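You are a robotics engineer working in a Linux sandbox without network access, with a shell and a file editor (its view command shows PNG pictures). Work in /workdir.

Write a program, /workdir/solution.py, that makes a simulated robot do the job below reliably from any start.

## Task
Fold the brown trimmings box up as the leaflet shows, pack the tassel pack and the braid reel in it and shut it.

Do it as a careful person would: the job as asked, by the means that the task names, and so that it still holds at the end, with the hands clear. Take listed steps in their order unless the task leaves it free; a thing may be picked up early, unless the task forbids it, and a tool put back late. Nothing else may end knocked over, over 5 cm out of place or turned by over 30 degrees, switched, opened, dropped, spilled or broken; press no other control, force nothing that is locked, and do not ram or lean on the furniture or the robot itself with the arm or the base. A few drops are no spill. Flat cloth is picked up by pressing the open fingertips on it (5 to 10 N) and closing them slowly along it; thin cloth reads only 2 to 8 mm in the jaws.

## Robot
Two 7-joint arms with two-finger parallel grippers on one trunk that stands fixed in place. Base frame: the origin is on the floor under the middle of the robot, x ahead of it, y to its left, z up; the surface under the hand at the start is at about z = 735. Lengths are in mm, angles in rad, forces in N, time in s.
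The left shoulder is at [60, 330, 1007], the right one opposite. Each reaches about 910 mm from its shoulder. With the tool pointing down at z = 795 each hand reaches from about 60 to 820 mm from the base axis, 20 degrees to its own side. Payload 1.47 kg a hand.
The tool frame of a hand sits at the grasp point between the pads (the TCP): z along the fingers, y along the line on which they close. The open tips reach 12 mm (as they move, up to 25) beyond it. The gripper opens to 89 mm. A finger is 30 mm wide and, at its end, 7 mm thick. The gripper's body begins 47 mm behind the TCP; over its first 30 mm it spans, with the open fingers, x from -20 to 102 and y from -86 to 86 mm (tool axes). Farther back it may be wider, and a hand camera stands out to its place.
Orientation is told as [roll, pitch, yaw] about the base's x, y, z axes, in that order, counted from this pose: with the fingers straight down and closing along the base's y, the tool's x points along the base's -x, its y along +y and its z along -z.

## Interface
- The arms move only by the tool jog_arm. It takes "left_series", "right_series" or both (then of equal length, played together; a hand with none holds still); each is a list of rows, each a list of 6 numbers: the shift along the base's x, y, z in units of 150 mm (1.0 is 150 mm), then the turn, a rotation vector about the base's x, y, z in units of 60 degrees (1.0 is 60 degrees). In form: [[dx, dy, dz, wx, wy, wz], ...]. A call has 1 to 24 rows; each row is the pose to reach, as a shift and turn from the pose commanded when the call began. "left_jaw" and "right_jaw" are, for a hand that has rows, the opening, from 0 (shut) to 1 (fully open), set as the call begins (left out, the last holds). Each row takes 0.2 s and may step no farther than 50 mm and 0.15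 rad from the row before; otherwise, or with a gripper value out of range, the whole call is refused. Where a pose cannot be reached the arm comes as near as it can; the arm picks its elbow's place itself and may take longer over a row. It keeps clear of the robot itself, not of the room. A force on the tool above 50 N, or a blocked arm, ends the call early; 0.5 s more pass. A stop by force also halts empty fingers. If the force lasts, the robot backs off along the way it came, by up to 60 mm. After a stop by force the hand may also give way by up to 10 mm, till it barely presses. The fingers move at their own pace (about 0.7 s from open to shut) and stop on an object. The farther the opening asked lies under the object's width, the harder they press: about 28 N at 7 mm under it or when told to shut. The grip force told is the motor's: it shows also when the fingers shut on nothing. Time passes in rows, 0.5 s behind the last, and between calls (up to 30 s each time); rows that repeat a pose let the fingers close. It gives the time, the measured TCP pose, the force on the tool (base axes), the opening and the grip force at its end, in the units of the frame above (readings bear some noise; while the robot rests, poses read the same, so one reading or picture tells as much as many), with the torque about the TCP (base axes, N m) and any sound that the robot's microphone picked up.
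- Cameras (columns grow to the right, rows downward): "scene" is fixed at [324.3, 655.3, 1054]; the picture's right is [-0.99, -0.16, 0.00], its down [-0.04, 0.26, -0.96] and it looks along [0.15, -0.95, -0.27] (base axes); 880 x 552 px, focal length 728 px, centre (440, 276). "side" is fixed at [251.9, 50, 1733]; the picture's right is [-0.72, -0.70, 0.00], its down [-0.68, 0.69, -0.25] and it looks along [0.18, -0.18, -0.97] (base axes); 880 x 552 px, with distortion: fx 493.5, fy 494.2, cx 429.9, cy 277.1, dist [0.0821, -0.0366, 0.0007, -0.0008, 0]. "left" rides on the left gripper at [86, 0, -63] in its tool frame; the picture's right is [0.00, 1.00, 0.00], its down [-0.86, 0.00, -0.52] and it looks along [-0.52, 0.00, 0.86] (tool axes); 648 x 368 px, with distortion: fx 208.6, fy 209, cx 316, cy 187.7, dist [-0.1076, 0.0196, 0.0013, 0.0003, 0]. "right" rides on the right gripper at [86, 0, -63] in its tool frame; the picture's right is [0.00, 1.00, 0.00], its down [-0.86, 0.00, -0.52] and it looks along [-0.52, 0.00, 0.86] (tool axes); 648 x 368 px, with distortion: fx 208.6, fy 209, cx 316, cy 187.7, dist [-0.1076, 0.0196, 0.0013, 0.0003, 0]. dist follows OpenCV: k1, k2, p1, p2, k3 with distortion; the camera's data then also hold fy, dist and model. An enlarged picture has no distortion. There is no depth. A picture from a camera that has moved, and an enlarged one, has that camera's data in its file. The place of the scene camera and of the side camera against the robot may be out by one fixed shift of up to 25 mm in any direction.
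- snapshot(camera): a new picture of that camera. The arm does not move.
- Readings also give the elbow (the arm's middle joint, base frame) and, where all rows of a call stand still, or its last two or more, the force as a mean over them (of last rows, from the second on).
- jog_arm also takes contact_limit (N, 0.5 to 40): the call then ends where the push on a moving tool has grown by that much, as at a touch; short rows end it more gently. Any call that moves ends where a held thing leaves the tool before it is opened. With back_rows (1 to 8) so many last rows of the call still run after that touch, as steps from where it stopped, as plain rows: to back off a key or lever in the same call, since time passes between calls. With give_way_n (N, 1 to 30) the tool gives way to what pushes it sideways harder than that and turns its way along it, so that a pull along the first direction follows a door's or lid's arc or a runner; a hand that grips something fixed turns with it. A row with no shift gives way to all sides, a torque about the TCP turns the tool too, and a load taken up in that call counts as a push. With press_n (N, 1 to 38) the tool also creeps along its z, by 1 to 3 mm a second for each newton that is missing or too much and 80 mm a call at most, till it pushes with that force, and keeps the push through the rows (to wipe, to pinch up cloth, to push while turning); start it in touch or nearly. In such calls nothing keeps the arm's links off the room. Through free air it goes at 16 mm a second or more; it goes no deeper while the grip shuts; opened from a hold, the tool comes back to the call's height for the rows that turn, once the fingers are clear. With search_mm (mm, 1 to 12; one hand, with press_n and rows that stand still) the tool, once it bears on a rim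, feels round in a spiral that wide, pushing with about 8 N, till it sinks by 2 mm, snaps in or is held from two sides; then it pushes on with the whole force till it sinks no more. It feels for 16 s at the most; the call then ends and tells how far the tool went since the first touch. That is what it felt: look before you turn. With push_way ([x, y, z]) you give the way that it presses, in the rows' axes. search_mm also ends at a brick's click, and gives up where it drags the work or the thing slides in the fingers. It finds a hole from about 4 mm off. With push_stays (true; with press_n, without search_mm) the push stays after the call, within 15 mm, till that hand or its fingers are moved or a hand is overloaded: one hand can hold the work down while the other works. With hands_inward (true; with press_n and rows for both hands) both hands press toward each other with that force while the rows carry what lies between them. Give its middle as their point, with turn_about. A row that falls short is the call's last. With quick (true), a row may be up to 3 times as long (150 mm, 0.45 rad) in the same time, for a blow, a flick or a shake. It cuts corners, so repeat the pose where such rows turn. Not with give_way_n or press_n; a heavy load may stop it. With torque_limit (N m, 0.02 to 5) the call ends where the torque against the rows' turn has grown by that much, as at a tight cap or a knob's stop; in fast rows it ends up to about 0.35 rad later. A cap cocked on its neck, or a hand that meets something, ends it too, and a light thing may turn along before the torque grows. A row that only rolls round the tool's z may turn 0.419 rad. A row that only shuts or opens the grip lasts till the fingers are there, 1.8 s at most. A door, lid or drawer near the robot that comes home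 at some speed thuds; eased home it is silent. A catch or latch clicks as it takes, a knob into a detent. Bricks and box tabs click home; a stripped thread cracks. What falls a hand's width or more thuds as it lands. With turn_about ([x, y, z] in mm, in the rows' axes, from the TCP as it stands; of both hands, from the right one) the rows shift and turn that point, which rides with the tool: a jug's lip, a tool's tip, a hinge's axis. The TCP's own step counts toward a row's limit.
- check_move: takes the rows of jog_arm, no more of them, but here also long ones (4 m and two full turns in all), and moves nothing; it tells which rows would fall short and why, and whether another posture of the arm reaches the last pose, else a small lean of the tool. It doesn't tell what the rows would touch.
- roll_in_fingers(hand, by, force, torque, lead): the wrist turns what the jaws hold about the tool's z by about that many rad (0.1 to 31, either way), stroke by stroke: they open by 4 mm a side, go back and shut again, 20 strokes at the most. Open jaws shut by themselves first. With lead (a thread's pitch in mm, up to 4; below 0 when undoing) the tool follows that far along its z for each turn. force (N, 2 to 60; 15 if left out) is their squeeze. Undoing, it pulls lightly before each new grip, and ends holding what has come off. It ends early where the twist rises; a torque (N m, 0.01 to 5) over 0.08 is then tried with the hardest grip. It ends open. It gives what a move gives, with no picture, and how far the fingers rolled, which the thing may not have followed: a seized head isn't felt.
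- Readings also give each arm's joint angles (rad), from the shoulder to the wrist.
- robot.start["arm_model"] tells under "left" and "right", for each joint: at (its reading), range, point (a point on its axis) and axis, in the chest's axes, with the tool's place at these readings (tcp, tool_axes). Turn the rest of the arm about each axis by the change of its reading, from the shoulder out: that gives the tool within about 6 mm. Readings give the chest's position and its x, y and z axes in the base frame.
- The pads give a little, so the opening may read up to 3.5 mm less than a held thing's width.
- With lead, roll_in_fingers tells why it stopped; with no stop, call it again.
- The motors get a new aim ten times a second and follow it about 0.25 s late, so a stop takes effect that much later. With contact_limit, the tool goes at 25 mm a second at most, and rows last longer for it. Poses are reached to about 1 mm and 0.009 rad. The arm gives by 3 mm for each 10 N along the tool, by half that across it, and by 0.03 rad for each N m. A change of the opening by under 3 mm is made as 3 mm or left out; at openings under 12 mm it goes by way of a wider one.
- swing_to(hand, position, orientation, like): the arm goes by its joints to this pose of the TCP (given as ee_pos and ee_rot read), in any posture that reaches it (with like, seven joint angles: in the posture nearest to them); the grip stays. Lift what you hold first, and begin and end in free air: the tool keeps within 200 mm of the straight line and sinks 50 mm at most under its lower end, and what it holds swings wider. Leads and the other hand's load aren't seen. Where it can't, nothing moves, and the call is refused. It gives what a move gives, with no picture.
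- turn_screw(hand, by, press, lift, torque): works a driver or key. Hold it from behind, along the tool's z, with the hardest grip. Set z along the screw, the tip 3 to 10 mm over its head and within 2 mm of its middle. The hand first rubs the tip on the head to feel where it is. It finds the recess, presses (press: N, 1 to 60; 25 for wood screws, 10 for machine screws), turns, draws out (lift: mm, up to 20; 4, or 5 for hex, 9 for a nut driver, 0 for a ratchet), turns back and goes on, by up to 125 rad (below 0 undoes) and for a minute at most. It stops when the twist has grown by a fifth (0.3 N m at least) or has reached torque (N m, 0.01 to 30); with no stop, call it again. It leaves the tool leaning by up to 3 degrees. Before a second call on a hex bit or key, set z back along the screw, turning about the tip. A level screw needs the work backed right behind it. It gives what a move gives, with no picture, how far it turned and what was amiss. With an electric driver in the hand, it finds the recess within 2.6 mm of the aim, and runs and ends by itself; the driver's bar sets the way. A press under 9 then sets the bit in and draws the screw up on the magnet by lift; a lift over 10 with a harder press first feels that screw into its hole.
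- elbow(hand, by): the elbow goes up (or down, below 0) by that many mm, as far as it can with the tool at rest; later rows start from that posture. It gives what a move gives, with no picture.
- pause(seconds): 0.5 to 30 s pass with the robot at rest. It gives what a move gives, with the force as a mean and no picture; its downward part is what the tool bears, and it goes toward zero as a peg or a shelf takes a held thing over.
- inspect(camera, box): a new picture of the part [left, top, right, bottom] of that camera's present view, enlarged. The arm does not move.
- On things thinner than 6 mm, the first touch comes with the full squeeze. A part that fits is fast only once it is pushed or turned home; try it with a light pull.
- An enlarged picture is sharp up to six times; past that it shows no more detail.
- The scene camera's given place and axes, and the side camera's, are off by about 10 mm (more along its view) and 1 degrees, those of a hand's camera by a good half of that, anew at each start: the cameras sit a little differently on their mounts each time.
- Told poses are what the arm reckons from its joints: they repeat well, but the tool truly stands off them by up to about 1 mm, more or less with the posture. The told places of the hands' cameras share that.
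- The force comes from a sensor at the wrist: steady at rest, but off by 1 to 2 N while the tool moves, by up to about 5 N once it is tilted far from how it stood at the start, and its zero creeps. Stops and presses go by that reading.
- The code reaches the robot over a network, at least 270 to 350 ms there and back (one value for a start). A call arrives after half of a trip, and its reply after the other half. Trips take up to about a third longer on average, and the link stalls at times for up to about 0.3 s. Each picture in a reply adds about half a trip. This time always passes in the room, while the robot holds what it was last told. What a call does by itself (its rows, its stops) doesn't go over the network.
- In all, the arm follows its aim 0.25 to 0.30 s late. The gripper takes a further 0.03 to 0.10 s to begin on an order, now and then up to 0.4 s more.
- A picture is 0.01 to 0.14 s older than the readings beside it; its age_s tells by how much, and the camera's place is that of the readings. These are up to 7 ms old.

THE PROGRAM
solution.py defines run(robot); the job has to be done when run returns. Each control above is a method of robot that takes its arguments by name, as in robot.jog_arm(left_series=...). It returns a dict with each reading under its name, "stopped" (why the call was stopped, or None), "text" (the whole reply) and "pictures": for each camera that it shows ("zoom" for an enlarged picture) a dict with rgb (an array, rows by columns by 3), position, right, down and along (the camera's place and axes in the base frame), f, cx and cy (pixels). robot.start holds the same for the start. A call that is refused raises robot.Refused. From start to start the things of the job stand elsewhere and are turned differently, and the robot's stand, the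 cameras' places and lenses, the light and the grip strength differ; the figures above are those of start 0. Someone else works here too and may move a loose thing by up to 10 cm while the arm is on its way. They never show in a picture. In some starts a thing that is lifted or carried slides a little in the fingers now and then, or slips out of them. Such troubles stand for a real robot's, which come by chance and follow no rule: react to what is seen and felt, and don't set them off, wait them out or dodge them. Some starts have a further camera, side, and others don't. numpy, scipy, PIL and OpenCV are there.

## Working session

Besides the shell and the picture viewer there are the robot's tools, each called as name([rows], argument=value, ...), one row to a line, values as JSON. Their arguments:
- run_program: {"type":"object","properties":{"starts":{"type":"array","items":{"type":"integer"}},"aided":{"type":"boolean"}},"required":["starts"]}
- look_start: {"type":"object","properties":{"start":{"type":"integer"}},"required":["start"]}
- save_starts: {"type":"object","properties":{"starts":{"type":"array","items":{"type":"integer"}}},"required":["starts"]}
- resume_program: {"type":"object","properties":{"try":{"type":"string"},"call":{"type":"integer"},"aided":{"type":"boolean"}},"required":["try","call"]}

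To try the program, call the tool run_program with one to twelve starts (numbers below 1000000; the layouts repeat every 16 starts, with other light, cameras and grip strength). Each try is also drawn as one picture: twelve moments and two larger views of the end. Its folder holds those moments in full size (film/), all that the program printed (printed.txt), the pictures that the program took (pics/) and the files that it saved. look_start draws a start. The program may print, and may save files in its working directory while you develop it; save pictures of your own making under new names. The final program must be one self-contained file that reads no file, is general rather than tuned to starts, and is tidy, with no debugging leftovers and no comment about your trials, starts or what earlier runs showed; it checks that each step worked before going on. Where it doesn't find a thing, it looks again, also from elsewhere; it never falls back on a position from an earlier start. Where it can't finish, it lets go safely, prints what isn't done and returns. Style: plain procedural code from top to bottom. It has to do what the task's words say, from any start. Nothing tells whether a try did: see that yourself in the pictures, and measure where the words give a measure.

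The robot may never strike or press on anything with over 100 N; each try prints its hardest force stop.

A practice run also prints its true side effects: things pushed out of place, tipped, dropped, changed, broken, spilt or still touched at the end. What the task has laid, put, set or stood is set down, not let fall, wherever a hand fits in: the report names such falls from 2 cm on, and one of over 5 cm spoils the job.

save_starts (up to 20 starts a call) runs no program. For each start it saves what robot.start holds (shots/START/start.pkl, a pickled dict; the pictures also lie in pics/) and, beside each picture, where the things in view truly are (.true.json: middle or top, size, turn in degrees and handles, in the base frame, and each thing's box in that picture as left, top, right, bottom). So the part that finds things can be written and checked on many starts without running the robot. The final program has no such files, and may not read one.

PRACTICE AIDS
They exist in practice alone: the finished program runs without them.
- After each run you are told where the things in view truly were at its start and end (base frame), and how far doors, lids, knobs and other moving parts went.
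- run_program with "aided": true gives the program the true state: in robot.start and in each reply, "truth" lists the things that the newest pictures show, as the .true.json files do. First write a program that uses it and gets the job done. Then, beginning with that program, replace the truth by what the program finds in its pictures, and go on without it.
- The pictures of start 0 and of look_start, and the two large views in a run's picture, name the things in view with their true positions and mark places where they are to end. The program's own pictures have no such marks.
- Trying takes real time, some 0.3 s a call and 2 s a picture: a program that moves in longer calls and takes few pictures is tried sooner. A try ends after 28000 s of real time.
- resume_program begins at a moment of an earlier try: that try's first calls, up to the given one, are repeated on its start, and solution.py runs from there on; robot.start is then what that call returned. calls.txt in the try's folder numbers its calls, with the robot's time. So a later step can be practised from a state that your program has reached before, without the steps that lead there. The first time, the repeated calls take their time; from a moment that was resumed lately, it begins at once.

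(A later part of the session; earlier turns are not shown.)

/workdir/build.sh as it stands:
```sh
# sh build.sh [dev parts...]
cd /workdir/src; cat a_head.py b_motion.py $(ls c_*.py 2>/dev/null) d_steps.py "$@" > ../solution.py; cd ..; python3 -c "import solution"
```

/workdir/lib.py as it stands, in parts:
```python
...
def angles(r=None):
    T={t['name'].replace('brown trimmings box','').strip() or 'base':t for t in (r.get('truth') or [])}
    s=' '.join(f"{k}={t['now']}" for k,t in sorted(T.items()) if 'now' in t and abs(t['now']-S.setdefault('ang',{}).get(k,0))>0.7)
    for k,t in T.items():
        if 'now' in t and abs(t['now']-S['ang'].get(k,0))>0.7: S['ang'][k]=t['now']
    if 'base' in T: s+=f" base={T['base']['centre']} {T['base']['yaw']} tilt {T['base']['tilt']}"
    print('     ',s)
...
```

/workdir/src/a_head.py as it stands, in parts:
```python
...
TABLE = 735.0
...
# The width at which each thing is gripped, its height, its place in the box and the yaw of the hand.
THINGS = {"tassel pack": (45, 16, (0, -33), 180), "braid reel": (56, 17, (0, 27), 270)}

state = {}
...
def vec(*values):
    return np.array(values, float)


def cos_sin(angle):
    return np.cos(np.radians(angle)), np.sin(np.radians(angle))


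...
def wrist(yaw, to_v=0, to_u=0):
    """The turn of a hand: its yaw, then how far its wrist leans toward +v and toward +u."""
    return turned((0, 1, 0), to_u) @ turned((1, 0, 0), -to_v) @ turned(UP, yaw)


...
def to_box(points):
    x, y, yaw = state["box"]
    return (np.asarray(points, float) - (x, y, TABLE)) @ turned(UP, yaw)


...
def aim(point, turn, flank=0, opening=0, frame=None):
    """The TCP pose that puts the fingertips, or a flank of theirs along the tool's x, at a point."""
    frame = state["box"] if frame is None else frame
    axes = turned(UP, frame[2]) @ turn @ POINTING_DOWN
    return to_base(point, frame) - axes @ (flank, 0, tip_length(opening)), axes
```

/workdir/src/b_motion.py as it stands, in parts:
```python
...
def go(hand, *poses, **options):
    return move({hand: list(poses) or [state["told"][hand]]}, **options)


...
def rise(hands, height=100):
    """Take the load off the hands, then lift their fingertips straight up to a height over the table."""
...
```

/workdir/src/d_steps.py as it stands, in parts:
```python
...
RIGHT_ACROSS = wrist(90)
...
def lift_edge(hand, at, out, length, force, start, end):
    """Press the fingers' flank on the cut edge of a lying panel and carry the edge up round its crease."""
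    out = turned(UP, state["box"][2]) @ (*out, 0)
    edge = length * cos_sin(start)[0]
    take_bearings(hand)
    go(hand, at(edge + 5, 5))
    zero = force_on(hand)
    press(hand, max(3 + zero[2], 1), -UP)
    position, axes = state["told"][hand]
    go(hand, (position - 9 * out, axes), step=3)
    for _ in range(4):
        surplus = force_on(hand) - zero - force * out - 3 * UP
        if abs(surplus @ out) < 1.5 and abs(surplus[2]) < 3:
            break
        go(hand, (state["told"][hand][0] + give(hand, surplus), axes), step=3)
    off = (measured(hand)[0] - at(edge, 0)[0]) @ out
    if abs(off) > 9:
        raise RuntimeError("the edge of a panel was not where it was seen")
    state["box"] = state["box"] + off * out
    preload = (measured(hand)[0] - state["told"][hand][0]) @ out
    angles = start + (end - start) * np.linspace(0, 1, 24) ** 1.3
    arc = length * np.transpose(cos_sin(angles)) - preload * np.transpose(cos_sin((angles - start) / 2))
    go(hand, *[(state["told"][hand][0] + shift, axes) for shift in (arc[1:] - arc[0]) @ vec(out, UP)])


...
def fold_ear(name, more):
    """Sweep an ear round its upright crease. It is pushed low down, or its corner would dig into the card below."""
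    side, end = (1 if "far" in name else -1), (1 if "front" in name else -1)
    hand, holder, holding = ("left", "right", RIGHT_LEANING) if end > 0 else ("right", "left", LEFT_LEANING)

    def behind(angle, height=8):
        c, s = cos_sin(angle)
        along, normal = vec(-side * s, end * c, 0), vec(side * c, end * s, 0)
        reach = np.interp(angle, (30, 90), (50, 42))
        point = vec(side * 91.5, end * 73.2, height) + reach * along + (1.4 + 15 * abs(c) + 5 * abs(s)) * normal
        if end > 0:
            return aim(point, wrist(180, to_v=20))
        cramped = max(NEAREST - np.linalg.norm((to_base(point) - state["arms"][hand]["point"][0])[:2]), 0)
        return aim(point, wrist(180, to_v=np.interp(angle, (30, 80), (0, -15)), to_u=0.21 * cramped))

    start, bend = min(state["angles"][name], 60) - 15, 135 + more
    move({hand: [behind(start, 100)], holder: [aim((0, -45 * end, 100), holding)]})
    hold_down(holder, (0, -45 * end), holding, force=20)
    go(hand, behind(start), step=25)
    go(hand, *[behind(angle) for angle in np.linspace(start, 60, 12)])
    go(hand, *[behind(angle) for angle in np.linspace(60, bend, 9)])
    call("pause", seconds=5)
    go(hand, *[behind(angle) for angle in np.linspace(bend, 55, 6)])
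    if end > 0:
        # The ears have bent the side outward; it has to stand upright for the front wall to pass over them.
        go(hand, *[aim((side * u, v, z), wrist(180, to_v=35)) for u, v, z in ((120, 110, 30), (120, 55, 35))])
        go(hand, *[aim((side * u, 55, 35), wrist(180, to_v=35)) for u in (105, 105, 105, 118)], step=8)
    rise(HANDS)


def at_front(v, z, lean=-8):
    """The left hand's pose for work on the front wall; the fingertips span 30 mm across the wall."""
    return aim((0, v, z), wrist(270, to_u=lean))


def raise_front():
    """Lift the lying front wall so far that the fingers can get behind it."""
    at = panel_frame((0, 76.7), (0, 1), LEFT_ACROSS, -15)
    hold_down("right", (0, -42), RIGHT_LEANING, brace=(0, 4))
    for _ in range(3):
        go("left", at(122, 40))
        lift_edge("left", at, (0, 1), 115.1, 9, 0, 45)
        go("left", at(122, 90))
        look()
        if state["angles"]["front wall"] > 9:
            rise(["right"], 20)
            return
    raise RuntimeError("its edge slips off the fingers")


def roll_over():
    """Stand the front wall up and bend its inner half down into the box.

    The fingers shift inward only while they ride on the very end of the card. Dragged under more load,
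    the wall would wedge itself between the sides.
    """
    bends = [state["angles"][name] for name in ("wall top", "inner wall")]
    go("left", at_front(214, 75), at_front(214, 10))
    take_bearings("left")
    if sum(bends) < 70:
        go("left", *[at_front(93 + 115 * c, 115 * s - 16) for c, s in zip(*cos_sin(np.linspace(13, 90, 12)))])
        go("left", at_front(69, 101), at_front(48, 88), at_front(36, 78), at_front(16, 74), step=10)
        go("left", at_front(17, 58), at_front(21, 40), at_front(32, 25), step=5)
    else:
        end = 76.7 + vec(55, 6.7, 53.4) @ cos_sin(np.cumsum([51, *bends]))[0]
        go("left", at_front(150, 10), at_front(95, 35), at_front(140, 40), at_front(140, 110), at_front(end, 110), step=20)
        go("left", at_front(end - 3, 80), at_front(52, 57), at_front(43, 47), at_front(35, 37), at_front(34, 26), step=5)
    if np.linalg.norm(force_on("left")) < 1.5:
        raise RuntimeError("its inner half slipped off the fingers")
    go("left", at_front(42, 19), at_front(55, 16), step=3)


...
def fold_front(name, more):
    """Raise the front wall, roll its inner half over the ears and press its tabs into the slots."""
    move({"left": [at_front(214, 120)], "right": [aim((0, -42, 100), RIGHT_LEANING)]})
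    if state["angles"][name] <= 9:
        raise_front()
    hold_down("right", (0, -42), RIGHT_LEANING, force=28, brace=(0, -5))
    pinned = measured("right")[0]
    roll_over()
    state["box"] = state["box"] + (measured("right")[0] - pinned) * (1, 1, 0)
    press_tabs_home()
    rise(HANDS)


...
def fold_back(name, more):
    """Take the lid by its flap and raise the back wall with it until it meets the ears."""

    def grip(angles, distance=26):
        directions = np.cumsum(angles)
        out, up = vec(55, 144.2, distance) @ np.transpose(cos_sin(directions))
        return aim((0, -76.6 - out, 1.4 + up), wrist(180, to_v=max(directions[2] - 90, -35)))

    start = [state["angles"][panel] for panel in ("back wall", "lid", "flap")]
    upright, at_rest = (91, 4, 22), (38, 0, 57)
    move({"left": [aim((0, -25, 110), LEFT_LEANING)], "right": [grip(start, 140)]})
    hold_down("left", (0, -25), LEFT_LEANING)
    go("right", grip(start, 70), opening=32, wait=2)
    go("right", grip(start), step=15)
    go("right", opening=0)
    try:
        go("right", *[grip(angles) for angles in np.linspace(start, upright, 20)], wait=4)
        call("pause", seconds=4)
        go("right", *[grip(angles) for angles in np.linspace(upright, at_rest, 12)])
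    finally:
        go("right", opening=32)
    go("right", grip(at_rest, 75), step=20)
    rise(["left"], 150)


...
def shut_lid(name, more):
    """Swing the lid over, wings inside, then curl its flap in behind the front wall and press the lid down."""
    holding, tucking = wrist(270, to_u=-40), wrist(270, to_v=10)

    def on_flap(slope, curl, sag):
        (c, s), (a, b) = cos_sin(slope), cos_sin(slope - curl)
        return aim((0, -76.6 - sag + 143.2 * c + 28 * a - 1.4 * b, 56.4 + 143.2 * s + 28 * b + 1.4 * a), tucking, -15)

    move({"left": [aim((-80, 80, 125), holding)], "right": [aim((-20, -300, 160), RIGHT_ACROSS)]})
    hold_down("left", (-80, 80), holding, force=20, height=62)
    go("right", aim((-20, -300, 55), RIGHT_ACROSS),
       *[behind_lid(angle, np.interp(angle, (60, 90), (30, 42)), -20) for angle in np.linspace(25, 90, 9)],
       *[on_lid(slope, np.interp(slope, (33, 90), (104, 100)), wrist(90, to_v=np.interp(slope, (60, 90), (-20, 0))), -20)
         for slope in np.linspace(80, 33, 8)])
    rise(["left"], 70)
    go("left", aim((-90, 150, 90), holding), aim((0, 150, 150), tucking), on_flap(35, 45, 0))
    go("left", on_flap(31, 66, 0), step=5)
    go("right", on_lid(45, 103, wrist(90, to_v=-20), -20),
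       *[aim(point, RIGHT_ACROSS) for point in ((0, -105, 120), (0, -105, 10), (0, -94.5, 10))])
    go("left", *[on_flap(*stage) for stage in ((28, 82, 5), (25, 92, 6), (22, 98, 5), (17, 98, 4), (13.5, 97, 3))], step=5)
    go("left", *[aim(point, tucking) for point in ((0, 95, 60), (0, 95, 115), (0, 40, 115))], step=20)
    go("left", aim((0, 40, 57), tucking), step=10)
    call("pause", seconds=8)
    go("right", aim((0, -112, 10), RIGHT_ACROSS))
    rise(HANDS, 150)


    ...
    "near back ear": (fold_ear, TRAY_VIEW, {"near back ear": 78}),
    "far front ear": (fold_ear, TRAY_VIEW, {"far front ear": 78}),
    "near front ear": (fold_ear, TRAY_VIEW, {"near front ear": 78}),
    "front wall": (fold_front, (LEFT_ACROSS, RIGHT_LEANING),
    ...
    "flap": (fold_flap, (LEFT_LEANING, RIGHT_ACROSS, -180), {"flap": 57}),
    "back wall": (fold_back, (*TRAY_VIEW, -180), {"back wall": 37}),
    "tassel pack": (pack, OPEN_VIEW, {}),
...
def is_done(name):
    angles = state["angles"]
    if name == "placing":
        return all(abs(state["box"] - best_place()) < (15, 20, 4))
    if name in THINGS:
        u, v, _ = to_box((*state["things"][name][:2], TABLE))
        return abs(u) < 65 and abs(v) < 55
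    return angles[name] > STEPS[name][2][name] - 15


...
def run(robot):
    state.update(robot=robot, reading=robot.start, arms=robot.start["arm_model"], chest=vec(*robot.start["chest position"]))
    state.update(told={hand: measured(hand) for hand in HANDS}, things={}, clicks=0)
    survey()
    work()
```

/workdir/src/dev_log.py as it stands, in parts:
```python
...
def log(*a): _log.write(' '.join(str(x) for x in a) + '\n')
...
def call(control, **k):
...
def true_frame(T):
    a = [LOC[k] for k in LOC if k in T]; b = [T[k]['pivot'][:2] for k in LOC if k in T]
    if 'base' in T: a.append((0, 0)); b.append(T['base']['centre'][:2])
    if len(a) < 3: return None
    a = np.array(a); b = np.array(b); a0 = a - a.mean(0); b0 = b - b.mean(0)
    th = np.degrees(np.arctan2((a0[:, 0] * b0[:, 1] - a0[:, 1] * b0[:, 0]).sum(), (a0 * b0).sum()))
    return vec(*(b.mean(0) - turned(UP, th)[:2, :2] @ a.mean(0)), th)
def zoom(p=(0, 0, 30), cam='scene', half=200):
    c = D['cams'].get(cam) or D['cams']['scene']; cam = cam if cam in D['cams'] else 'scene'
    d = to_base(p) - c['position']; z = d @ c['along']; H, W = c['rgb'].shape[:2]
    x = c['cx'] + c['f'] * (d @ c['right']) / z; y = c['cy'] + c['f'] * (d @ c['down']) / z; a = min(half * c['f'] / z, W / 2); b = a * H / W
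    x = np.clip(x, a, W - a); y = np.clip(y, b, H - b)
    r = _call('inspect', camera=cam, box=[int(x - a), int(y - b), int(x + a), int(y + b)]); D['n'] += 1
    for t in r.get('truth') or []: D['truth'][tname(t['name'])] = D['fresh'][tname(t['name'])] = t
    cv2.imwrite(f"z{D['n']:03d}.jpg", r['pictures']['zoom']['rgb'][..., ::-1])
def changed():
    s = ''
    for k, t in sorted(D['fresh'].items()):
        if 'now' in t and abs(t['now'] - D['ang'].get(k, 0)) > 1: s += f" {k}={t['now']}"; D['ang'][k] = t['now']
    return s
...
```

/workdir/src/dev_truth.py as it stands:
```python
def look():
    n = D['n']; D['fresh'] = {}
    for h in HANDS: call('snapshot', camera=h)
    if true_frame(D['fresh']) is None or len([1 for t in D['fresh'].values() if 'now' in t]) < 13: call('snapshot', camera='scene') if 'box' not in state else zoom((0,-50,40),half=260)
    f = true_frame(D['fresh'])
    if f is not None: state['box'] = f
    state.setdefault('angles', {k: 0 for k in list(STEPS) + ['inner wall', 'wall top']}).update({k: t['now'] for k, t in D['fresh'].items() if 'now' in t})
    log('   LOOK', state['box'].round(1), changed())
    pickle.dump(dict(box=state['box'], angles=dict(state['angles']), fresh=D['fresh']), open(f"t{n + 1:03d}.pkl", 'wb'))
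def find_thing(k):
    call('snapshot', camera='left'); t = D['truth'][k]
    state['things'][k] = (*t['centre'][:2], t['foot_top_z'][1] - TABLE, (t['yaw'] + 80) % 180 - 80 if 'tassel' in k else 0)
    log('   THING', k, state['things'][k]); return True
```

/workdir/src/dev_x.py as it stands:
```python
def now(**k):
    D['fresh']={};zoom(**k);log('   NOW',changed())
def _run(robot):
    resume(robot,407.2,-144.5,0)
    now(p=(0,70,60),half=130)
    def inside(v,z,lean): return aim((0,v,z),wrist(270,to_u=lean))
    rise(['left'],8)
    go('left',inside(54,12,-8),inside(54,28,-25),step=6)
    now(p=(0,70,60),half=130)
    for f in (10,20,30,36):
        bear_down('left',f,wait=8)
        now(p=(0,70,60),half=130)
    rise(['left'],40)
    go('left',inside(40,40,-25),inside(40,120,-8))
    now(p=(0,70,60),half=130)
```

```bash
cd /workdir; cat > fr.sh <<'EOF'
grep -E "roll_over|press_tabs|SAY|NOW|heard|LOOK.*(front wall|wall top)" runs/$1/log.txt | sed 's/fold_front.//; s/the force on the tool passed.*//; s/press_tabs_home/P/; s/roll_over/R/; s/the force on the tool changed.*/touch/;s/  */ /g; s/ wall=/=/g;s/far /f./g;s/near /n./g;s/back ear/be/g;s/front ear/fe/g; s/; the commanded.*//' | cut -c1-150
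EOF
for n in 46 47 38 19; do echo == $n; sh fr.sh 033_start$n; done
```

```text
== 46
 LOOK [ 515.8 -271. -0. ] f.side=85.1 front=7.1 n.side=85.8 wall top=1.6
 LOOK [ 515.8 -270.8 -0. ] f.side=83.1 front=13.3 n.side=84.1 wall top=2.9
[160] 306s R: L[0.4,214.5,10.1] F[0,0,0] R[-1.2,-42.3,3.5] F[1,3,27] 
[161] 309s R: L[-0.3,93.3,99.0] F[0,2,1] R[-1.3,-42.4,3.4] F[0,3,30] 
[162] 312s R: L[1.1,16.1,77.4] F[0,2,4] R[-1.2,-42.5,3.4] F[0,3,30] 
[163] 316s R: L[0.9,19.4,53.1] F[-1,-7,25] R[-1.2,-42.5,3.5] F[1,3,29] 
[164] 318s R: L[-2.7,44.3,20.3] F[3,-12,0] R[-1.5,-41.5,3.5] F[0,4,28] 
[165] 319s P/insist: L[-2.7,53.2,17.3] F[-2,-10,2] R[-1.3,-42.2,3.5] F[0,4,28] 
[166] 320s P/insist: L[-0.7,53.4,16.1] F[-3,-8,2] R[-1.3,-42.1,3.5] F[0,4,28] 
[167] 321s P/insist: L[0.2,53.6,15.7] F[-3,-8,1] R[-1.3,-42.1,3.5] F[0,4,28] 
[168] 324s P: L[4.8,53.1,17.8] F[3,-9,1] R[-1.3,-42.1,3.5] F[0,4,28] 
[169] 326s P/bear_down: L[3.0,53.3,14.0] F[6,-17,24] R[-1.4,-42.0,3.5] F[1,5,28] 
[170] 330s P/bear_down: L[2.0,53.1,13.1] F[1,0,1] R[-1.5,-41.8,3.5] F[1,5,27] stopped in row 9 (left hand): the arm was blocked
[171] 331s P: L[1.1,54.0,15.2] F[3,-3,1] R[-1.5,-41.8,3.5] F[0,5,28] 
[172] 333s P/bear_down: L[-0.3,53.9,11.5] F[8,-14,30] R[-1.6,-41.7,3.5] F[0,5,28] heard: click, click
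[173] 335s P/rise: L[2.7,53.6,22.9] F[1,-2,-1] R[-1.6,-41.7,3.4] F[0,5,28] 
[174] 336s P: L[-0.3,45.9,74.4] F[0,0,0] R[-1.6,-41.8,3.5] F[0,4,28] 
 LOOK [ 514.4 -270.2 0.3] f.fe=89.6 f.side=88.8 front=89.6 inner=99.5 n.fe=89.6 n.side=88.8 wall top=79.7
 LOOK [ 516.3 -129.9 0.1] f.be=83.2 flap=46.3 inner=106.1 lid=12.8 wall top=72.8
 LOOK [ 516.4 -127.6 -0.3] back=87.8 flap=86.2 inner=103.2 lid=93.6 wall top=75.9
== 47
 LOOK [ 390.6 -109. 0.2] f.side=85.5 front=7.7 n.side=86.2 wall top=1.2
 LOOK [ 390.6 -108.6 0.3] f.side=83.8 front=13.5 n.side=84.7
[160] 309s R: L[0.1,214.2,10.5] F[0,0,0] R[-0.8,-41.8,3.4] F[0,3,29] 
[161] 312s R: L[0.0,93.1,99.9] F[0,1,1] R[-0.8,-41.8,3.4] F[0,3,29] 
[162] 316s R: L[0.4,15.5,76.5] F[1,2,4] R[-0.8,-41.9,3.4] F[0,2,29] 
[163] 319s R: L[-1.0,28.7,28.1] F[-1,-2,2] R[-0.8,-42.0,3.4] F[0,2,29] 
[164] 322s R: L[-1.1,45.5,19.9] F[-1,-12,0] R[-0.9,-41.5,3.4] F[0,4,29] 
[165] 323s P/insist: L[-1.1,53.3,17.7] F[-2,-12,2] R[-0.8,-41.7,3.4] F[0,4,29] 
[166] 324s P/insist: L[-0.9,53.5,17.4] F[-4,-10,3] R[-0.8,-41.6,3.4] F[0,4,29] 
[167] 325s P/insist: L[0.4,53.5,16.4] F[-4,-10,2] R[-0.8,-41.6,3.4] F[0,4,29] 
[168] 327s P: L[-1.5,53.4,16.0] F[-6,-9,4] R[-0.7,-41.4,3.4] F[0,4,29] 
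[169] 330s P/bear_down: L[1.0,53.6,10.6] F[-2,-14,24] R[-0.3,-41.1,3.4] F[1,4,28] heard: click, click
[170] 332s P/rise: L[-3.0,54.1,20.7] F[1,-8,-5] R[-0.4,-40.9,3.4] F[0,5,28] 
[171] 334s P: L[2.2,49.1,76.7] F[0,0,0] R[-0.4,-40.9,3.4] F[0,4,29] 
 LOOK [ 389.6 -108.6 0.3] f.fe=89.6 f.side=88.7 front=89.7 inner=103.0 n.fe=89.6 n.side=88.7 wall top=76.0
 LOOK [ 388.8 -107.7 0.2] f.be=82.5 flap=46.1 inner=104.9 lid=10.0 wall top=74.1
== 38
 LOOK [ 436.8 -151. -0. ] f.side=85.6 front=8.6 n.side=85.4
 LOOK [ 436.8 -150.8 -0. ] f.side=83.8 front=15.2 n.side=83.7
[160] 320s R: L[0.6,213.6,10.8] F[1,0,0] R[-0.8,-42.3,3.6] F[0,4,28] 
[161] 323s R: L[-0.2,93.1,99.4] F[1,2,1] R[-0.8,-42.4,3.6] F[0,3,28] 
[162] 326s R: L[0.6,15.1,76.7] F[1,2,4] R[-0.8,-42.5,3.6] F[0,3,27] 
[163] 330s R: L[-0.5,27.9,32.6] F[2,-3,3] R[-0.8,-42.6,3.6] F[-2,2,31] 
[164] 332s R: L[-1.3,44.4,18.5] F[2,-13,0] R[-0.8,-42.4,3.5] F[0,4,29] 
[165] 334s P/insist: L[-1.2,53.1,16.1] F[1,-13,0] R[-0.8,-42.2,3.5] F[0,4,28] 
[166] 335s P/insist: L[-1.2,53.4,15.9] F[-1,-12,0] R[-0.9,-42.0,3.5] F[0,4,28] 
[167] 336s P/insist: L[-1.3,53.6,15.9] F[-2,-11,0] R[-0.8,-41.9,3.5] F[0,4,28] 
[168] 338s P: L[-0.7,54.2,19.1] F[-3,-10,1] R[-0.7,-41.6,3.5] F[0,5,28] 
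[169] 341s P/bear_down: L[1.8,54.6,12.2] F[2,-17,23] R[-0.7,-41.5,3.5] F[1,5,27] 
[170] 344s P/bear_down: L[2.0,54.7,10.1] F[3,-19,26] R[-0.7,-41.3,3.5] F[1,5,27] 
[171] 346s P/bear_down: L[2.3,55.0,9.4] F[3,-19,31] R[-0.6,-41.1,3.5] F[2,6,27] heard: click, click
[172] 348s P/rise: L[-2.0,55.1,21.6] F[1,-5,0] R[-1.2,-41.0,3.5] F[1,5,28] 
[173] 350s P: L[2.4,49.5,75.3] F[0,0,0] R[-1.2,-41.0,3.5] F[1,5,28] 
 LOOK [ 435.8 -150.2 -0. ] f.fe=89.6 f.side=88.8 front=89.6 inner=100.8 n.fe=89.6 n.side=88.8 wall top=78.3
 LOOK [ 435.3 -149.9 0.1] flap=45.6 inner=106.5 lid=12.9 n.be=83.0 wall top=72.4
 LOOK [ 434.3 -126.2 0.1] f.be=85.7 flap=55.3 inner=104.6 lid=40.2 wall top=74.3
SAY tassel pack: the fingers came down on something
 NOW back=38.3 f.be=84.3 lid=33.3 n.be=84.3
 LOOK [ 446.6 -120.6 8.6] back=87.8 flap=86.2 inner=100.6 lid=93.6 n.wing=92.8 wall top=78.6
== 19
 LOOK [ 429.2 -210. 0.7] f.side=85.6 front=8.2 n.side=85.9
 LOOK [ 428.8 -209.8 0.7] f.side=84.1 front=13.8 n.side=84.6 wall top=1.2
[158] 293s R: L[0.1,214.0,11.1] F[0,-1,0] R[-1.5,-42.2,3.4] F[0,4,28] 
[159] 296s R: L[-0.5,92.4,99.5] F[1,0,0] R[-1.5,-42.3,3.4] F[0,3,28] 
[160] 299s R: L[-0.3,15.2,77.1] F[1,1,3] R[-1.5,-42.3,3.4] F[1,3,28] 
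[161] 303s R: L[-0.5,23.0,39.0] F[-2,-3,14] R[-1.6,-42.4,3.4] F[0,3,27] 
[162] 306s R: L[-2.2,33.0,32.3] F[1,-2,2] R[-2.0,-40.5,5.1] F[-2,0,4] stopped in row 9 (right hand): 
SAY front wall: a move was stopped: stopped in row 9 (right hand): 
 NOW f.fe=89.4 front=88.5 inner=99.4 n.fe=89.4 wall top=39.3
 LOOK [ 428.2 -205.4 0.9] f.fe=83.0 front=49.8 inner=55.6 n.fe=83.0 wall top=25.3
[174] 321s R: L[0.2,213.6,9.1] F[0,-1,0] R[0.0,-42.2,3.6] F[-1,3,30] 
[175] 327s R: L[0.4,77.5,108.7] F[0,-1,0] R[0.0,-42.3,3.6] F[0,3,28] 
[176] 332s R: L[1.8,28.7,53.4] F[-9,9,40] R[0.0,-42.4,3.7] F[1,3,26] 
[177] 335s R: L[2.5,29.3,53.9] F[0,-1,1] R[0.1,-42.5,3.6] F[0,3,27] stopped in row 9 (left hand): the arm was blocked
SAY front wall: a move was stopped: stopped in row 9 (left hand): the arm was blocked
 NOW f.fe=88.5 f.side=89.9 front=72.1 inner=82.6 n.fe=88.4 n.side=89.6 wall top=35.7
 LOOK [ 427.4 -206.4 1. ] f.fe=85.6 f.side=88.2 front=49.4 inner=55.6 n.fe=85.4 n.side=88.0 wall top=25.3
[189] 350s R: L[-0.5,213.7,9.8] F[0,-1,0] R[-0.8,-42.6,3.7] F[0,3,28] 
[190] 355s R: L[0.0,76.3,109.9] F[0,-1,0] R[-0.8,-42.7,3.7] F[0,3,28] 
[191] 360s R: L[0.2,28.4,54.3] F[-11,11,41] R[-0.7,-42.9,3.7] F[1,3,26] 
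[192] 363s R: L[0.5,28.3,54.4] F[0,-1,1] R[-0.8,-42.9,3.7] F[1,3,29] stopped in row 9 (left hand): the arm was blocked
SAY front wall: a move was stopped: stopped in row 9 (left hand): the arm was blocked
 NOW f.fe=88.5 f.side=89.5 front=72.7 inner=80.2 n.fe=88.4 n.side=89.4 wall top=36.6
 LOOK [ 426.6 -207.2 1. ] f.fe=85.6 f.side=88.2 front=49.5 inner=55.6 n.fe=85.4 n.side=87.9 wall top=25.3
```

```bash
cd /workdir && sed -n '/fold_back/,$p' runs/033_start38/log.txt | grep -v "stand_by\|swing_to\|hold_down" | sed 's/work.//; s/the force on the tool passed.*//; s/the force on the tool changed.*/touch/' | cut -c1-150;  for n in 46 47; do sed -n '/fold_back/,$p' runs/033_start$n/log.txt | grep -v "stand_by\|swing_to\|hold_down\|pack\|THING\|pick" | sed 's/work.//' | cut -c1-130; done | head -30
```

```text
[240] 508s fold_back: L[-1.2,-25.6,110.8] F[1,0,0] R[0.3,-352.5,117.8] F[0,0,0] 
[243] 514s fold_back: L[-1.7,-25.4,3.7] F[1,1,24] R[-0.4,-314.2,59.7] F[0,0,0] w31.9 
[244] 515s fold_back: L[-1.7,-25.4,3.7] F[1,1,24] R[-0.1,-290.2,22.7] F[0,0,0] w31.9 
[245] 517s fold_back: L[-1.7,-25.4,3.7] F[1,1,24] R[-0.4,-289.4,23.3] F[1,0,1] w2.9 
[246] 522s fold_back: L[-2.0,-26.8,3.7] F[0,-1,24] R[0.0,-51.8,222.4] F[1,-2,-13] w3.2 
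[247] 528s fold_back pause: L[-1.9,-26.6,3.7] F[0,0,24] R[0.2,-51.7,222.5] F[2,-2,-13] w2.9 
[248] 531s fold_back: L[-1.6,-26.6,3.6] F[1,-1,23] R[0.7,-230.0,153.1] F[0,5,-5] w3.2 
[249] 533s fold_back: L[-1.6,-26.7,3.6] F[1,-1,23] R[0.3,-230.5,152.5] F[0,0,0] w31.9 
[250] 534s fold_back: L[-1.6,-26.6,3.6] F[1,-2,22] R[-0.2,-227.4,198.3] F[0,0,-1] w31.9 
[251] 537s fold_back/rise: L[-2.0,-24.3,147.4] F[1,0,0] 
   LOOK [ 435.3 -149.9    0.1]  flap=45.6 inner wall=106.5 lid=12.9 near back ear=83.0 wall top=72.4
[258] 549s pick_up/travel: L[-62.5,343.8,153.5] F[0,0,0] w88.7 
   THING tassel pack (372.0, 194.0, 25.0, -56.0)
[261] 556s pack/pick_up: L[-62.7,343.7,63.0] F[0,0,0] w72.8 
   THING tassel pack (372.0, 194.0, 25.0, -56.0)
[263] 557s pack/pick_up: L[-62.1,343.7,45.5] F[0,0,0] w72.8 
[264] 559s pack/pick_up: L[-63.0,343.3,17.9] F[1,0,0] w72.8 
[265] 561s pack/pick_up: L[-63.0,343.4,12.4] F[1,0,0] w44.1 
[266] 567s pack: L[0.9,-33.4,42.4] F[1,0,0] w44.1 
[267] 569s pack: L[0.6,-33.4,24.5] F[0,0,0] w44.1 
[268] 571s pack: L[0.5,-33.3,6.6] F[1,0,0] w44.1 stopped in row 8 (left hand): touch
[269] 573s pack: L[0.4,-33.3,8.3] F[1,0,0] w55.3 
[270] 575s pack/rise: L[0.4,-32.4,128.5] F[0,0,0] w55.3 
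   THING tassel pack (435.0, -183.0, 19.0, 0.0)
   LOOK [ 435.3 -149.9    0.1]  far back ear=83.0
[277] 584s pick_up/travel: L[21.1,388.4,151.6] F[1,0,0] w88.7 
   THING braid reel (456.0, 238.0, 26.0, 0)
[279] 586s pack/pick_up: L[21.4,387.5,65.1] F[1,0,0] w84.0 
   THING braid reel (456.0, 238.0, 26.0, 0)
[281] 588s pack/pick_up: L[21.7,388.0,48.0] F[1,0,0] w84.0 
[282] 590s pack/pick_up: L[21.7,387.6,19.8] F[1,0,0] w84.0 
[283] 592s pack/pick_up: L[21.5,387.6,12.2] F[1,0,0] w56.0 
[284] 598s pack: L[0.0,26.6,24.4] F[1,0,0] w56.0 
[285] 601s pack: L[0.2,26.1,6.1] F[0,0,1] w56.0 stopped in row 8 (left hand): touch
[286] 602s pack: L[0.2,26.1,8.1] F[1,0,0] w65.5 
[287] 605s pack/rise: L[-0.4,27.0,129.2] F[1,0,0] w65.5 
   THING braid reel (435.0, -123.0, 20.0, 0)
   LOOK [ 435.3 -149.9    0.1] 
[293] 612s shut_lid: L[-78.4,80.3,125.2] F[1,0,1] R[-19.5,-300.2,159.8] F[0,-1,0] 
[296] 621s shut_lid: L[-80.1,81.2,60.8] F[-1,0,19] R[-20.6,-4.4,109.4] F[1,-2,0] 
[297] 623s shut_lid/rise: L[-80.7,82.5,69.2] F[1,0,0] 
[298] 626s shut_lid: L[0.3,83.9,132.2] F[1,0,0] LIM q1=168 
[299] 628s shut_lid: L[-1.0,85.5,112.6] F[0,0,1] LIM q1=169 
[300] 630s shut_lid: R[0.9,-95.2,10.0] F[1,-3,1] 
[301] 634s shut_lid: L[-0.0,79.8,59.8] F[0,3,1] LIM q1=175 R[-0.2,-95.8,9.2] F[0,-4,1] 
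[302] 636s shut_lid: L[0.2,41.2,115.2] F[0,3,1] LIM q1=175 R[1.1,-96.5,10.3] F[0,-5,2] 
[303] 639s shut_lid: L[-0.6,40.9,57.0] F[1,2,2] LIM q1=175 
[304] 647s shut_lid pause: 
[305] 649s shut_lid: R[0.3,-111.9,9.8] F[1,-1,0] 
[306] 651s shut_lid/rise: L[-0.9,40.8,149.9] F[1,0,0] LIM q1=170 R[-0.2,-112.6,150.0] F[0,-1,-1] 
   LOOK [ 434.3 -126.2    0.1]  far back ear=85.7 flap=55.3 inner wall=104.6 lid=40.2 wall top=74.3
[312] 660s pick_up/travel: L[1.2,-56.8,148.0] F[0,0,1] w88.7 
   THING tassel pack (433.0, -160.0, 19.0, 0.0)
[315] 665s pack/pick_up: L[-1.7,-34.3,57.2] F[0,0,0] w72.8 
   THING tassel pack (433.0, -160.0, 19.0, 0.0)
[317] 667s pack/pick_up: L[-1.3,-33.7,40.0] F[1,0,0] w72.8 
[318] 669s pack/pick_up: L[-1.2,-34.4,19.9] F[0,0,2] w72.8 stopped in row 1 (left hand): touch
SAY tassel pack: the fingers came down on something
   NOW  back wall=38.3 far back ear=84.3 lid=33.3 near back ear=84.3
[320] 671s let_go/rise: R[0.6,-344.2,202.1] F[0,-1,0] 
[321] 673s let_go/rise: L[-1.6,-33.5,129.2] F[0,0,0] w72.8 
[322] 674s let_go/rise: R[0.5,-344.3,204.3] F[0,-1,0] 
   LOOK [ 434.3 -126.2    0.1] 
[328] 684s shut_lid: L[-80.0,80.1,125.9] F[1,0,0] R[-20.0,-300.4,159.9] F[1,-1,0] 
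[331] 693s shut_lid: L[-80.6,81.6,60.0] F[-2,2,21] R[-20.8,-4.5,109.1] F[1,-1,0] 
[332] 694s shut_lid/rise: L[-81.4,83.5,68.7] F[1,0,0] 
[333] 697s shut_lid: L[1.1,84.5,132.9] F[1,0,1] 
[334] 699s shut_lid: L[0.4,84.3,113.0] F[0,0,1] 
[335] 701s shut_lid: R[-0.4,-95.4,10.0] F[0,-1,-1] 
[336] 705s shut_lid: L[0.5,80.2,59.8] F[1,3,2] LIM q1=172 R[-0.2,-95.7,9.9] F[0,-3,0] 
[337] 707s shut_lid: L[-0.1,39.7,115.0] F[0,0,1] LIM q1=175 
[338] 710s shut_lid: L[0.0,39.6,57.7] F[0,0,2] LIM q1=175 
[339] 718s shut_lid pause: 
[340] 720s shut_lid: R[0.1,-112.6,10.6] F[1,-1,-1] 
[341] 722s shut_lid/rise: L[0.3,39.5,150.0] F[1,0,0] LIM q1=168 R[-0.8,-113.2,150.1] F[1,-1,0] 
   LOOK [ 446.6 -120.6    8.6]  back wall=87.8 flap=86.2 inner wall=100.6 lid=93.6 near wing=92.8 wall top=78.6
real seconds 1419
[256] 511s fold_back: L[0.4,-26.1,111.4] F[0,0,0] R[-0.1,-351.7,119.8] F[0,0,0] 
[259] 518s fold_back: L[-1.2,-25.1,3.7] F[-1,2,25] R[0.3,-313.7,60.3] F[0,0,0] w31.9 
[260] 519s fold_back: L[-1.2,-25.1,3.7] F[-1,1,25] R[-0.4,-289.9,22.5] F[0,0,0] w31.9 
[261] 520s fold_back: L[-1.2,-25.1,3.7] F[-1,2,25] R[0.3,-288.7,23.2] F[0,1,2] w2.7 
[262] 526s fold_back: L[-1.3,-26.5,3.7] F[-1,-1,25] R[-0.2,-51.9,222.4] F[0,-2,-12] w3.1 
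[263] 531s fold_back pause: L[-1.2,-26.3,3.7] F[-1,0,25] R[-0.0,-51.9,222.4] F[0,-2,-12] w3.1 
[264] 534s fold_back: L[-0.8,-26.6,3.6] F[0,-2,24] R[0.8,-229.3,154.4] F[-1,5,-3] w3.1 
[265] 536s fold_back: L[-0.8,-26.6,3.6] F[0,-2,24] R[1.1,-229.1,154.4] F[0,0,0] w31.9 
[266] 538s fold_back: L[-0.8,-26.6,3.6] F[1,-2,24] R[-0.2,-227.0,199.0] F[0,0,0] w31.9 
[267] 540s fold_back/rise: L[-2.4,-22.9,144.4] F[0,0,0] 
   LOOK [ 516.3 -129.9    0.1]  far back ear=83.2 flap=46.3 inner wall=106.1 lid=12.8 wall top=72.8
   LOOK [ 516.3 -129.9    0.1] 
   LOOK [ 516.5 -129.9   -0.1]  near back ear=83.2
[308] 603s shut_lid: L[-79.8,80.3,124.6] F[0,0,0] R[-20.4,-300.2,160.4] F[0,0,1] 
[311] 612s shut_lid: L[-80.9,80.3,60.2] F[-1,0,19] R[-21.0,-4.6,109.3] F[1,-1,1] 
[312] 614s shut_lid/rise: L[-82.5,81.7,68.1] F[0,0,0] 
[313] 617s shut_lid: L[1.6,84.1,133.3] F[0,1,0] 
[314] 618s shut_lid: L[0.6,85.1,112.7] F[0,0,1] 
[315] 621s shut_lid: R[-0.4,-95.2,10.0] F[0,0,1] 
[316] 624s shut_lid: L[1.1,79.6,60.1] F[0,2,1] 
[317] 627s shut_lid: L[0.9,40.5,114.9] F[0,0,0] 
[318] 629s shut_lid: L[1.5,40.3,57.4] F[0,2,2] 
[319] 638s shut_lid pause: 
[320] 639s shut_lid: R[-0.3,-112.2,10.2] F[0,0,0] 
[321] 641s shut_lid/rise: L[2.8,40.8,150.4] F[0,0,0] R[-1.0,-113.1,150.4] F[0,0,0] 
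   LOOK [ 516.4 -127.6   -0.3]  back wall=87.8 flap=86.2 inner wall=103.2 lid=93.6 wall top=75.9
real seconds 1260
[238] 484s fold_back: L[-0.2,-24.4,110.2] F[1,0,0] R[0.9,-352.3,118.4] F[0,0,0] 
[241] 490s fold_back: L[-0.5,-24.4,4.4] F[0,2,26] R[-0.3,-314.3,59.6] F[0,0,0] w31.9 
[242] 492s fold_back: L[-0.5,-24.4,4.4] F[0,2,26] R[-0.2,-289.8,22.7] F[0,0,0] w31.9 
```

```bash
cd /workdir && cat runs/025_start4/log.txt | sed -E 's/(left|right) (side|back ear|front ear|wing|lid wing)=[-0-9.]* //g; s/(front wall|inner wall|wall top)=[-0-9.]* //g; s/  */ /g' | cut -c1-150 | tail -48; grep -A22 "def shut" prim.py | cut -c1-220
```

```text
[1] 425s : L [-79.3,79.9,65.9] F[-0.3,0.1,-0.3] 
[2] 427s hold: L [-80.4,80.7,59.4] F[-1.7,0.2,20.1] 
 back wall=36.5 lid=5.2 lid flap=49.6 base=[417.0, -102.0, 737.0] -174.0 tilt 0
[5] 432s up: R [-20.4,-5.1,109.8] F[-0.3,-1.8,1.9] (L [-80,81,59] F[-1,0,20]) 
 back wall=90.4 lid=56.0 base=[417.0, -102.0, 737.0] -174.0 tilt 0
[7] 434s : L [-81.1,82.6,68.5] F[-0.2,0,-0.2] 
 sync left [-0.6 1.3 -1.3]
[8] 438s : L [0.1,83.8,132.1] F[0.3,0.2,-0.2] 
 lid=54.3 base=[417.0, -96.0, 736.0] -175.0 tilt 0
[10] 440s take: L [0.5,84.5,112.7] F[-0.4,0.7,0.5] 
 lid=61.1 lid flap=55.3 base=[417.0, -104.0, 736.0] -175.0 tilt 0
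[12] 444s stop: R [-1,-94.6,10.5] F[-0.3,-2.2,0.3] 
 lid=60.2 lid flap=58.0 base=[417.0, -103.0, 736.0] -175.0 tilt 0
mark 13
[14] 446s (25,92,28,6): L [0.8,75.6,89.1] F[-0,3.8,1] (R [-1,-96,10] F[-1,-4,0]) 
 back wall=89.6 lid=65.9 lid flap=96.9 base=[417.0, -104.0, 736.0] -176.0 tilt 0
[16] 448s (22,98,28,5): L [0.8,75.8,80.9] F[0.4,4,1] (R [-1,-96,10] F[-1,-4,1]) 
 lid=69.1 lid flap=100.7 base=[417.0, -104.0, 736.0] -176.0 tilt 0
[18] 450s (17,98,28,4): L [0.8,78.1,68.1] F[0.6,3.2,0.5] (R [-1,-95,10] F[-1,-4,1]) 
 lid=73.9 base=[417.0, -103.0, 736.0] -176.0 tilt 0
[20] 452s (13.5,97,28,3): L [0.5,79.8,59.6] F[0.4,2.9,0.2] (R [-1,-95,10] F[-1,-3,0]) 
 lid=77.4 lid flap=98.3 base=[417.0, -103.0, 736.0] -175.0 tilt 0
[22] 454s : L [0.3,94.1,59.6] F[0.2,0.4,-0.3] 
 back wall=86.3 lid flap=93.8 base=[416.0, -99.0, 736.0] -175.0 tilt 0
 base=[416.0, -99.0, 736.0] -175.0 tilt 0
[26] 465s press: L [-0,40.1,57.5] F[0.6,-0.1,0.4] 
 back wall=87.8 lid=93.5 lid flap=86.3 base=[416.0, -99.0, 736.0] -175.0 tilt 0
[29] 476s : L [0,40.9,149.7] F[0,0,-0.4] 
 base=[416.0, -99.0, 736.0] -175.0 tilt 0
[31] 478s : R [-0.9,-109.2,10.7] F[-0.5,-0.3,0.4] 
[32] 480s : R [-1.5,-109,151] F[-0.6,-0.2,0.1] 
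 sync right [-0.7 0.2 1. ]
 base=[416.0, -99.0, 736.0] -175.0 tilt 0
[35] 504s : L [-0.3,0.2,150.4] F[0.3,-0.2,-0.5] 
 base=[416.0, -99.0, 736.0] -175.0 tilt 0
[37] 508s : L [0.5,0,149.9] F[0.4,0.1,-0.7] 
 base=[416.0, -99.0, 736.0] -175.0 tilt 0
[39] 510s : L [0.3,0.3,162] F[0.5,0.1,-0.7] w88.9 
 base=[416.0, -99.0, 736.0] -175.0 tilt 0
def shut():
    h='right';R=rz(90);u=-20;z=lambda:zoom((0,0,70),half=160)
    C=lambda t,lap:P((u,-76.6-199*cs(t)[0]-1.4,199*cs(t)[1]-lap),R,(-15,0,0))
    def L(l):
        r=np.interp(l,[33,90],[104,100]);c,s=cs(l)
        return P((u,-76.6+r*c-1.4*s,56.4+r*s+1.4*c),rx(np.interp(l,[60,90],[20,0]))@R,(-15,0,0))
    RL=ry(-40)@rz(270);RF=rx(-10)@rz(270)
    mv('left',[P((-80,80,110),RL),P((-80,80,66),RL)]);force('left',(0,0,-20),push_stays=True,tag='hold');zoom()
    mv(h,[C(t,np.interp(t,[60,90],[18,42])) for t in np.linspace(40,90,8)]+[L(l) for l in np.linspace(80,33,8)],tag='up');z()
    up('left',70);mv('left',[P((-90,150,90),RL),P((0,150,150),RF),flappt(35,45,28,u=0,R=RF)]);z()
    mv('left',flappt(31,66,28,u=0,R=RF),step=5,tag='take');z()
    mv(h,[L(45),P((0,-105,120),R),P((0,-105,10),R),P((0,-94.5,10),R)],tag='stop');z()
    print('mark',S['n'])
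    W=[(28,82,28,5),(25,92,28,6)],[(22,98,28,5)],[(17,98,28,4)],[(13.5,97,28,3)]
    for w in W: mv('left',[flappt(*a,u=0,R=RF) for a in w],step=8,tag=str(w[-1]));z()
    h='left';rel(h,(0,15,0));z();call('pause',seconds=5);z()
    mv(h,[P((0,95,115),RF),P((0,40,115),RF),P((0,40,57),RF)],step=10,tag='press');z()
    call('pause',seconds=8);up(h,150);z();rel('right',(0,-15,0));up('right',150);call('pause',seconds=20);z()
```

```bash
cd /workdir && python3 - <<'EOF'
s=open('src/d_steps.py').read()
s=s.replace("min(state[\"angles\"][name], 60) - 15, 135 + more","min(state[\"angles\"][name], 60) - 15, 140 + 5 * end")
s=s.replace("115.1, 9, 0, 45)","115.1, 9, 0, 56)").replace('''state["angles"]["front wall"] > 9''','''state["angles"]["front wall"] > 7''').replace('''state["angles"][name] <= 9''','''state["angles"][name] <= 7''')
s=s.replace('''        go("left", at(122, 90))
''','''        go("left", at(122, 100))
''')
s=s.replace('''        end = 76.7 + vec(55, 6.7, 53.4) @ cos_sin(np.cumsum([51, *bends]))[0]
        go("left", at_front(150, 10), at_front(95, 35), at_front(140, 40), at_front(140, 110), at_front(end, 110), step=20)
        go("left", at_front(end - 3, 80), at_front(52, 57), at_front(43, 47), at_front(35, 37), at_front(34, 26), step=5)
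''','''        # Creases that have been bent before are too limp to lead the wall: it is carried up by its ridge.
        def on_ridge(angle, radius):
            c, s = cos_sin(angle + 3)
            return aim((0, 76.7 + radius * c, 1.4 + radius * s), wrist(270, 0.85 * (90 - angle), -8))

        go("left", at_front(150, 10), at_front(95, 35), at_front(145, 40), at_front(145, 70), on_ridge(51, 75), step=20)
        go("left", *[on_ridge(angle, 58.5) for angle in np.linspace(51, 90, 10)], step=5)
        go("left", at_front(56, 60), at_front(48, 53), at_front(35, 41), at_front(32, 25), step=4)
''')
s=s.replace('''    bends = [state["angles"][name] for name in ("wall top", "inner wall")]
''','').replace("if sum(bends) < 70:",'''if state["angles"]["wall top"] + state["angles"]["inner wall"] < 65:''')
s=s.replace("vec(55, 144.2, distance)","vec(55, 143.2, distance)")
s=s.replace('''go("right", *[grip(angles) for angles in np.linspace(start, upright, 20)], wait=4)''','''go("right", *[grip(angles, 26 - angles[0] / 35) for angles in np.linspace(start, upright, 20)], wait=4)''')
s=s.replace('''go("right", *[grip(angles) for angles in np.linspace(upright, at_rest, 12)])''','''go("right", *[grip(angles, 26 - angles[0] / 35) for angles in np.linspace(upright, at_rest, 12)])''')
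s=s.replace("(91, 4, 22), (38, 0, 57)","(89, 2, 24), (38, 4, 52)")
s=s.replace("28 * a","21 * a").replace("28 * b","21 * b")
s=s.replace('''       *[aim(point, RIGHT_ACROSS) for point in ((0, -105, 120), (0, -105, 10), (0, -94.5, 10))])
''','''       *[aim(point, backing, -15) for point in ((0, -100, 120), (0, -92, 11), (0, -77.5, 11))])
    probe()
''')
s=s.replace("holding, tucking = wrist(270, to_u=-40), wrist(270, to_v=10)","holding, tucking, backing = wrist(270, to_u=-40), wrist(270, to_v=10), wrist(90, to_v=-7)")
s=s.replace('''    go("left", *[on_flap(*stage) for stage in ((28, 82, 5), (25, 92, 6), (22, 98, 5), (17, 98, 4), (13.5, 97, 3))], step=5)
    go("left", *[aim(point, tucking) for point in ((0, 95, 60), (0, 95, 115), (0, 40, 115))], step=20)
''','''    go("left", *[on_flap(*stage) for stage in ((28, 84, 6), (25, 96, 7), (22, 101, 7), (19, 101, 7))], step=5)
    probe()
    go("left", on_flap(10.5, 96, 7), step=5)
    call("pause", seconds=5)
    probe()
    go("left", *[aim(point, tucking) for point in ((0, 92, 60), (0, 95, 115), (0, 40, 115))], step=20)
    probe()
''')
s=s.replace('''    rise(["left"], 70)
''','''    probe()
    rise(["left"], 70)
''').replace('''    go("left", on_flap(31, 66, 0), step=5)
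''','''    probe()
    go("left", on_flap(31, 66, 0), step=5)
''')
s=s.replace('''"far front ear": 78}''','''"far front ear": 85}''').replace('''"near front ear": 78}''','''"near front ear": 85}''')
s=s.replace('''{"back wall": 37}''','''{"back wall": 37, "lid": 5, "flap": 50}''')
s=s.replace('''        u, v, _ = to_box((*state["things"][name][:2], TABLE))
        return abs(u) < 65 and abs(v) < 55
''','''        return name in state["packed"]
''').replace("things={}, clicks=0","things={}, packed=set(), clicks=0")
s=s.replace('''state["box"][2])
    find_thing(name)
''','''state["box"][2])
    if not find_thing(name) or np.hypot(*(to_box((*state["things"][name][:2], TABLE))[:2] - place)) > 12:
        raise RuntimeError("it does not lie in its place")
    state["packed"].add(name)
''')
open('src/d_steps.py','w').write(s)
s=open('src/a_head.py').read().replace("(0, -33)","(0, -36)").replace("(0, 27)","(0, 24)");open('src/a_head.py','w').write(s)
open('src/dev_log.py','a').write('''def probe():
    D['fresh'] = {}; zoom((0,0,60),half=170); zoom((0,0,60),cam='side',half=170); f = true_frame(D['fresh']); log('   PROBE', None if f is None else (f - state['box']).round(1), changed())
''')
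open('src/dev_x.py','w').write('''_ro = roll_over
def roll_over():
    _ro(); probe()
    if not D.get('inj') and abs(state['work_x'] - 420) < 14: D['inj'] = 1; raise RuntimeError('injected')
''')
EOF
sh build.sh dev_log.py dev_truth.py dev_x.py
```

```text
(no output)
```

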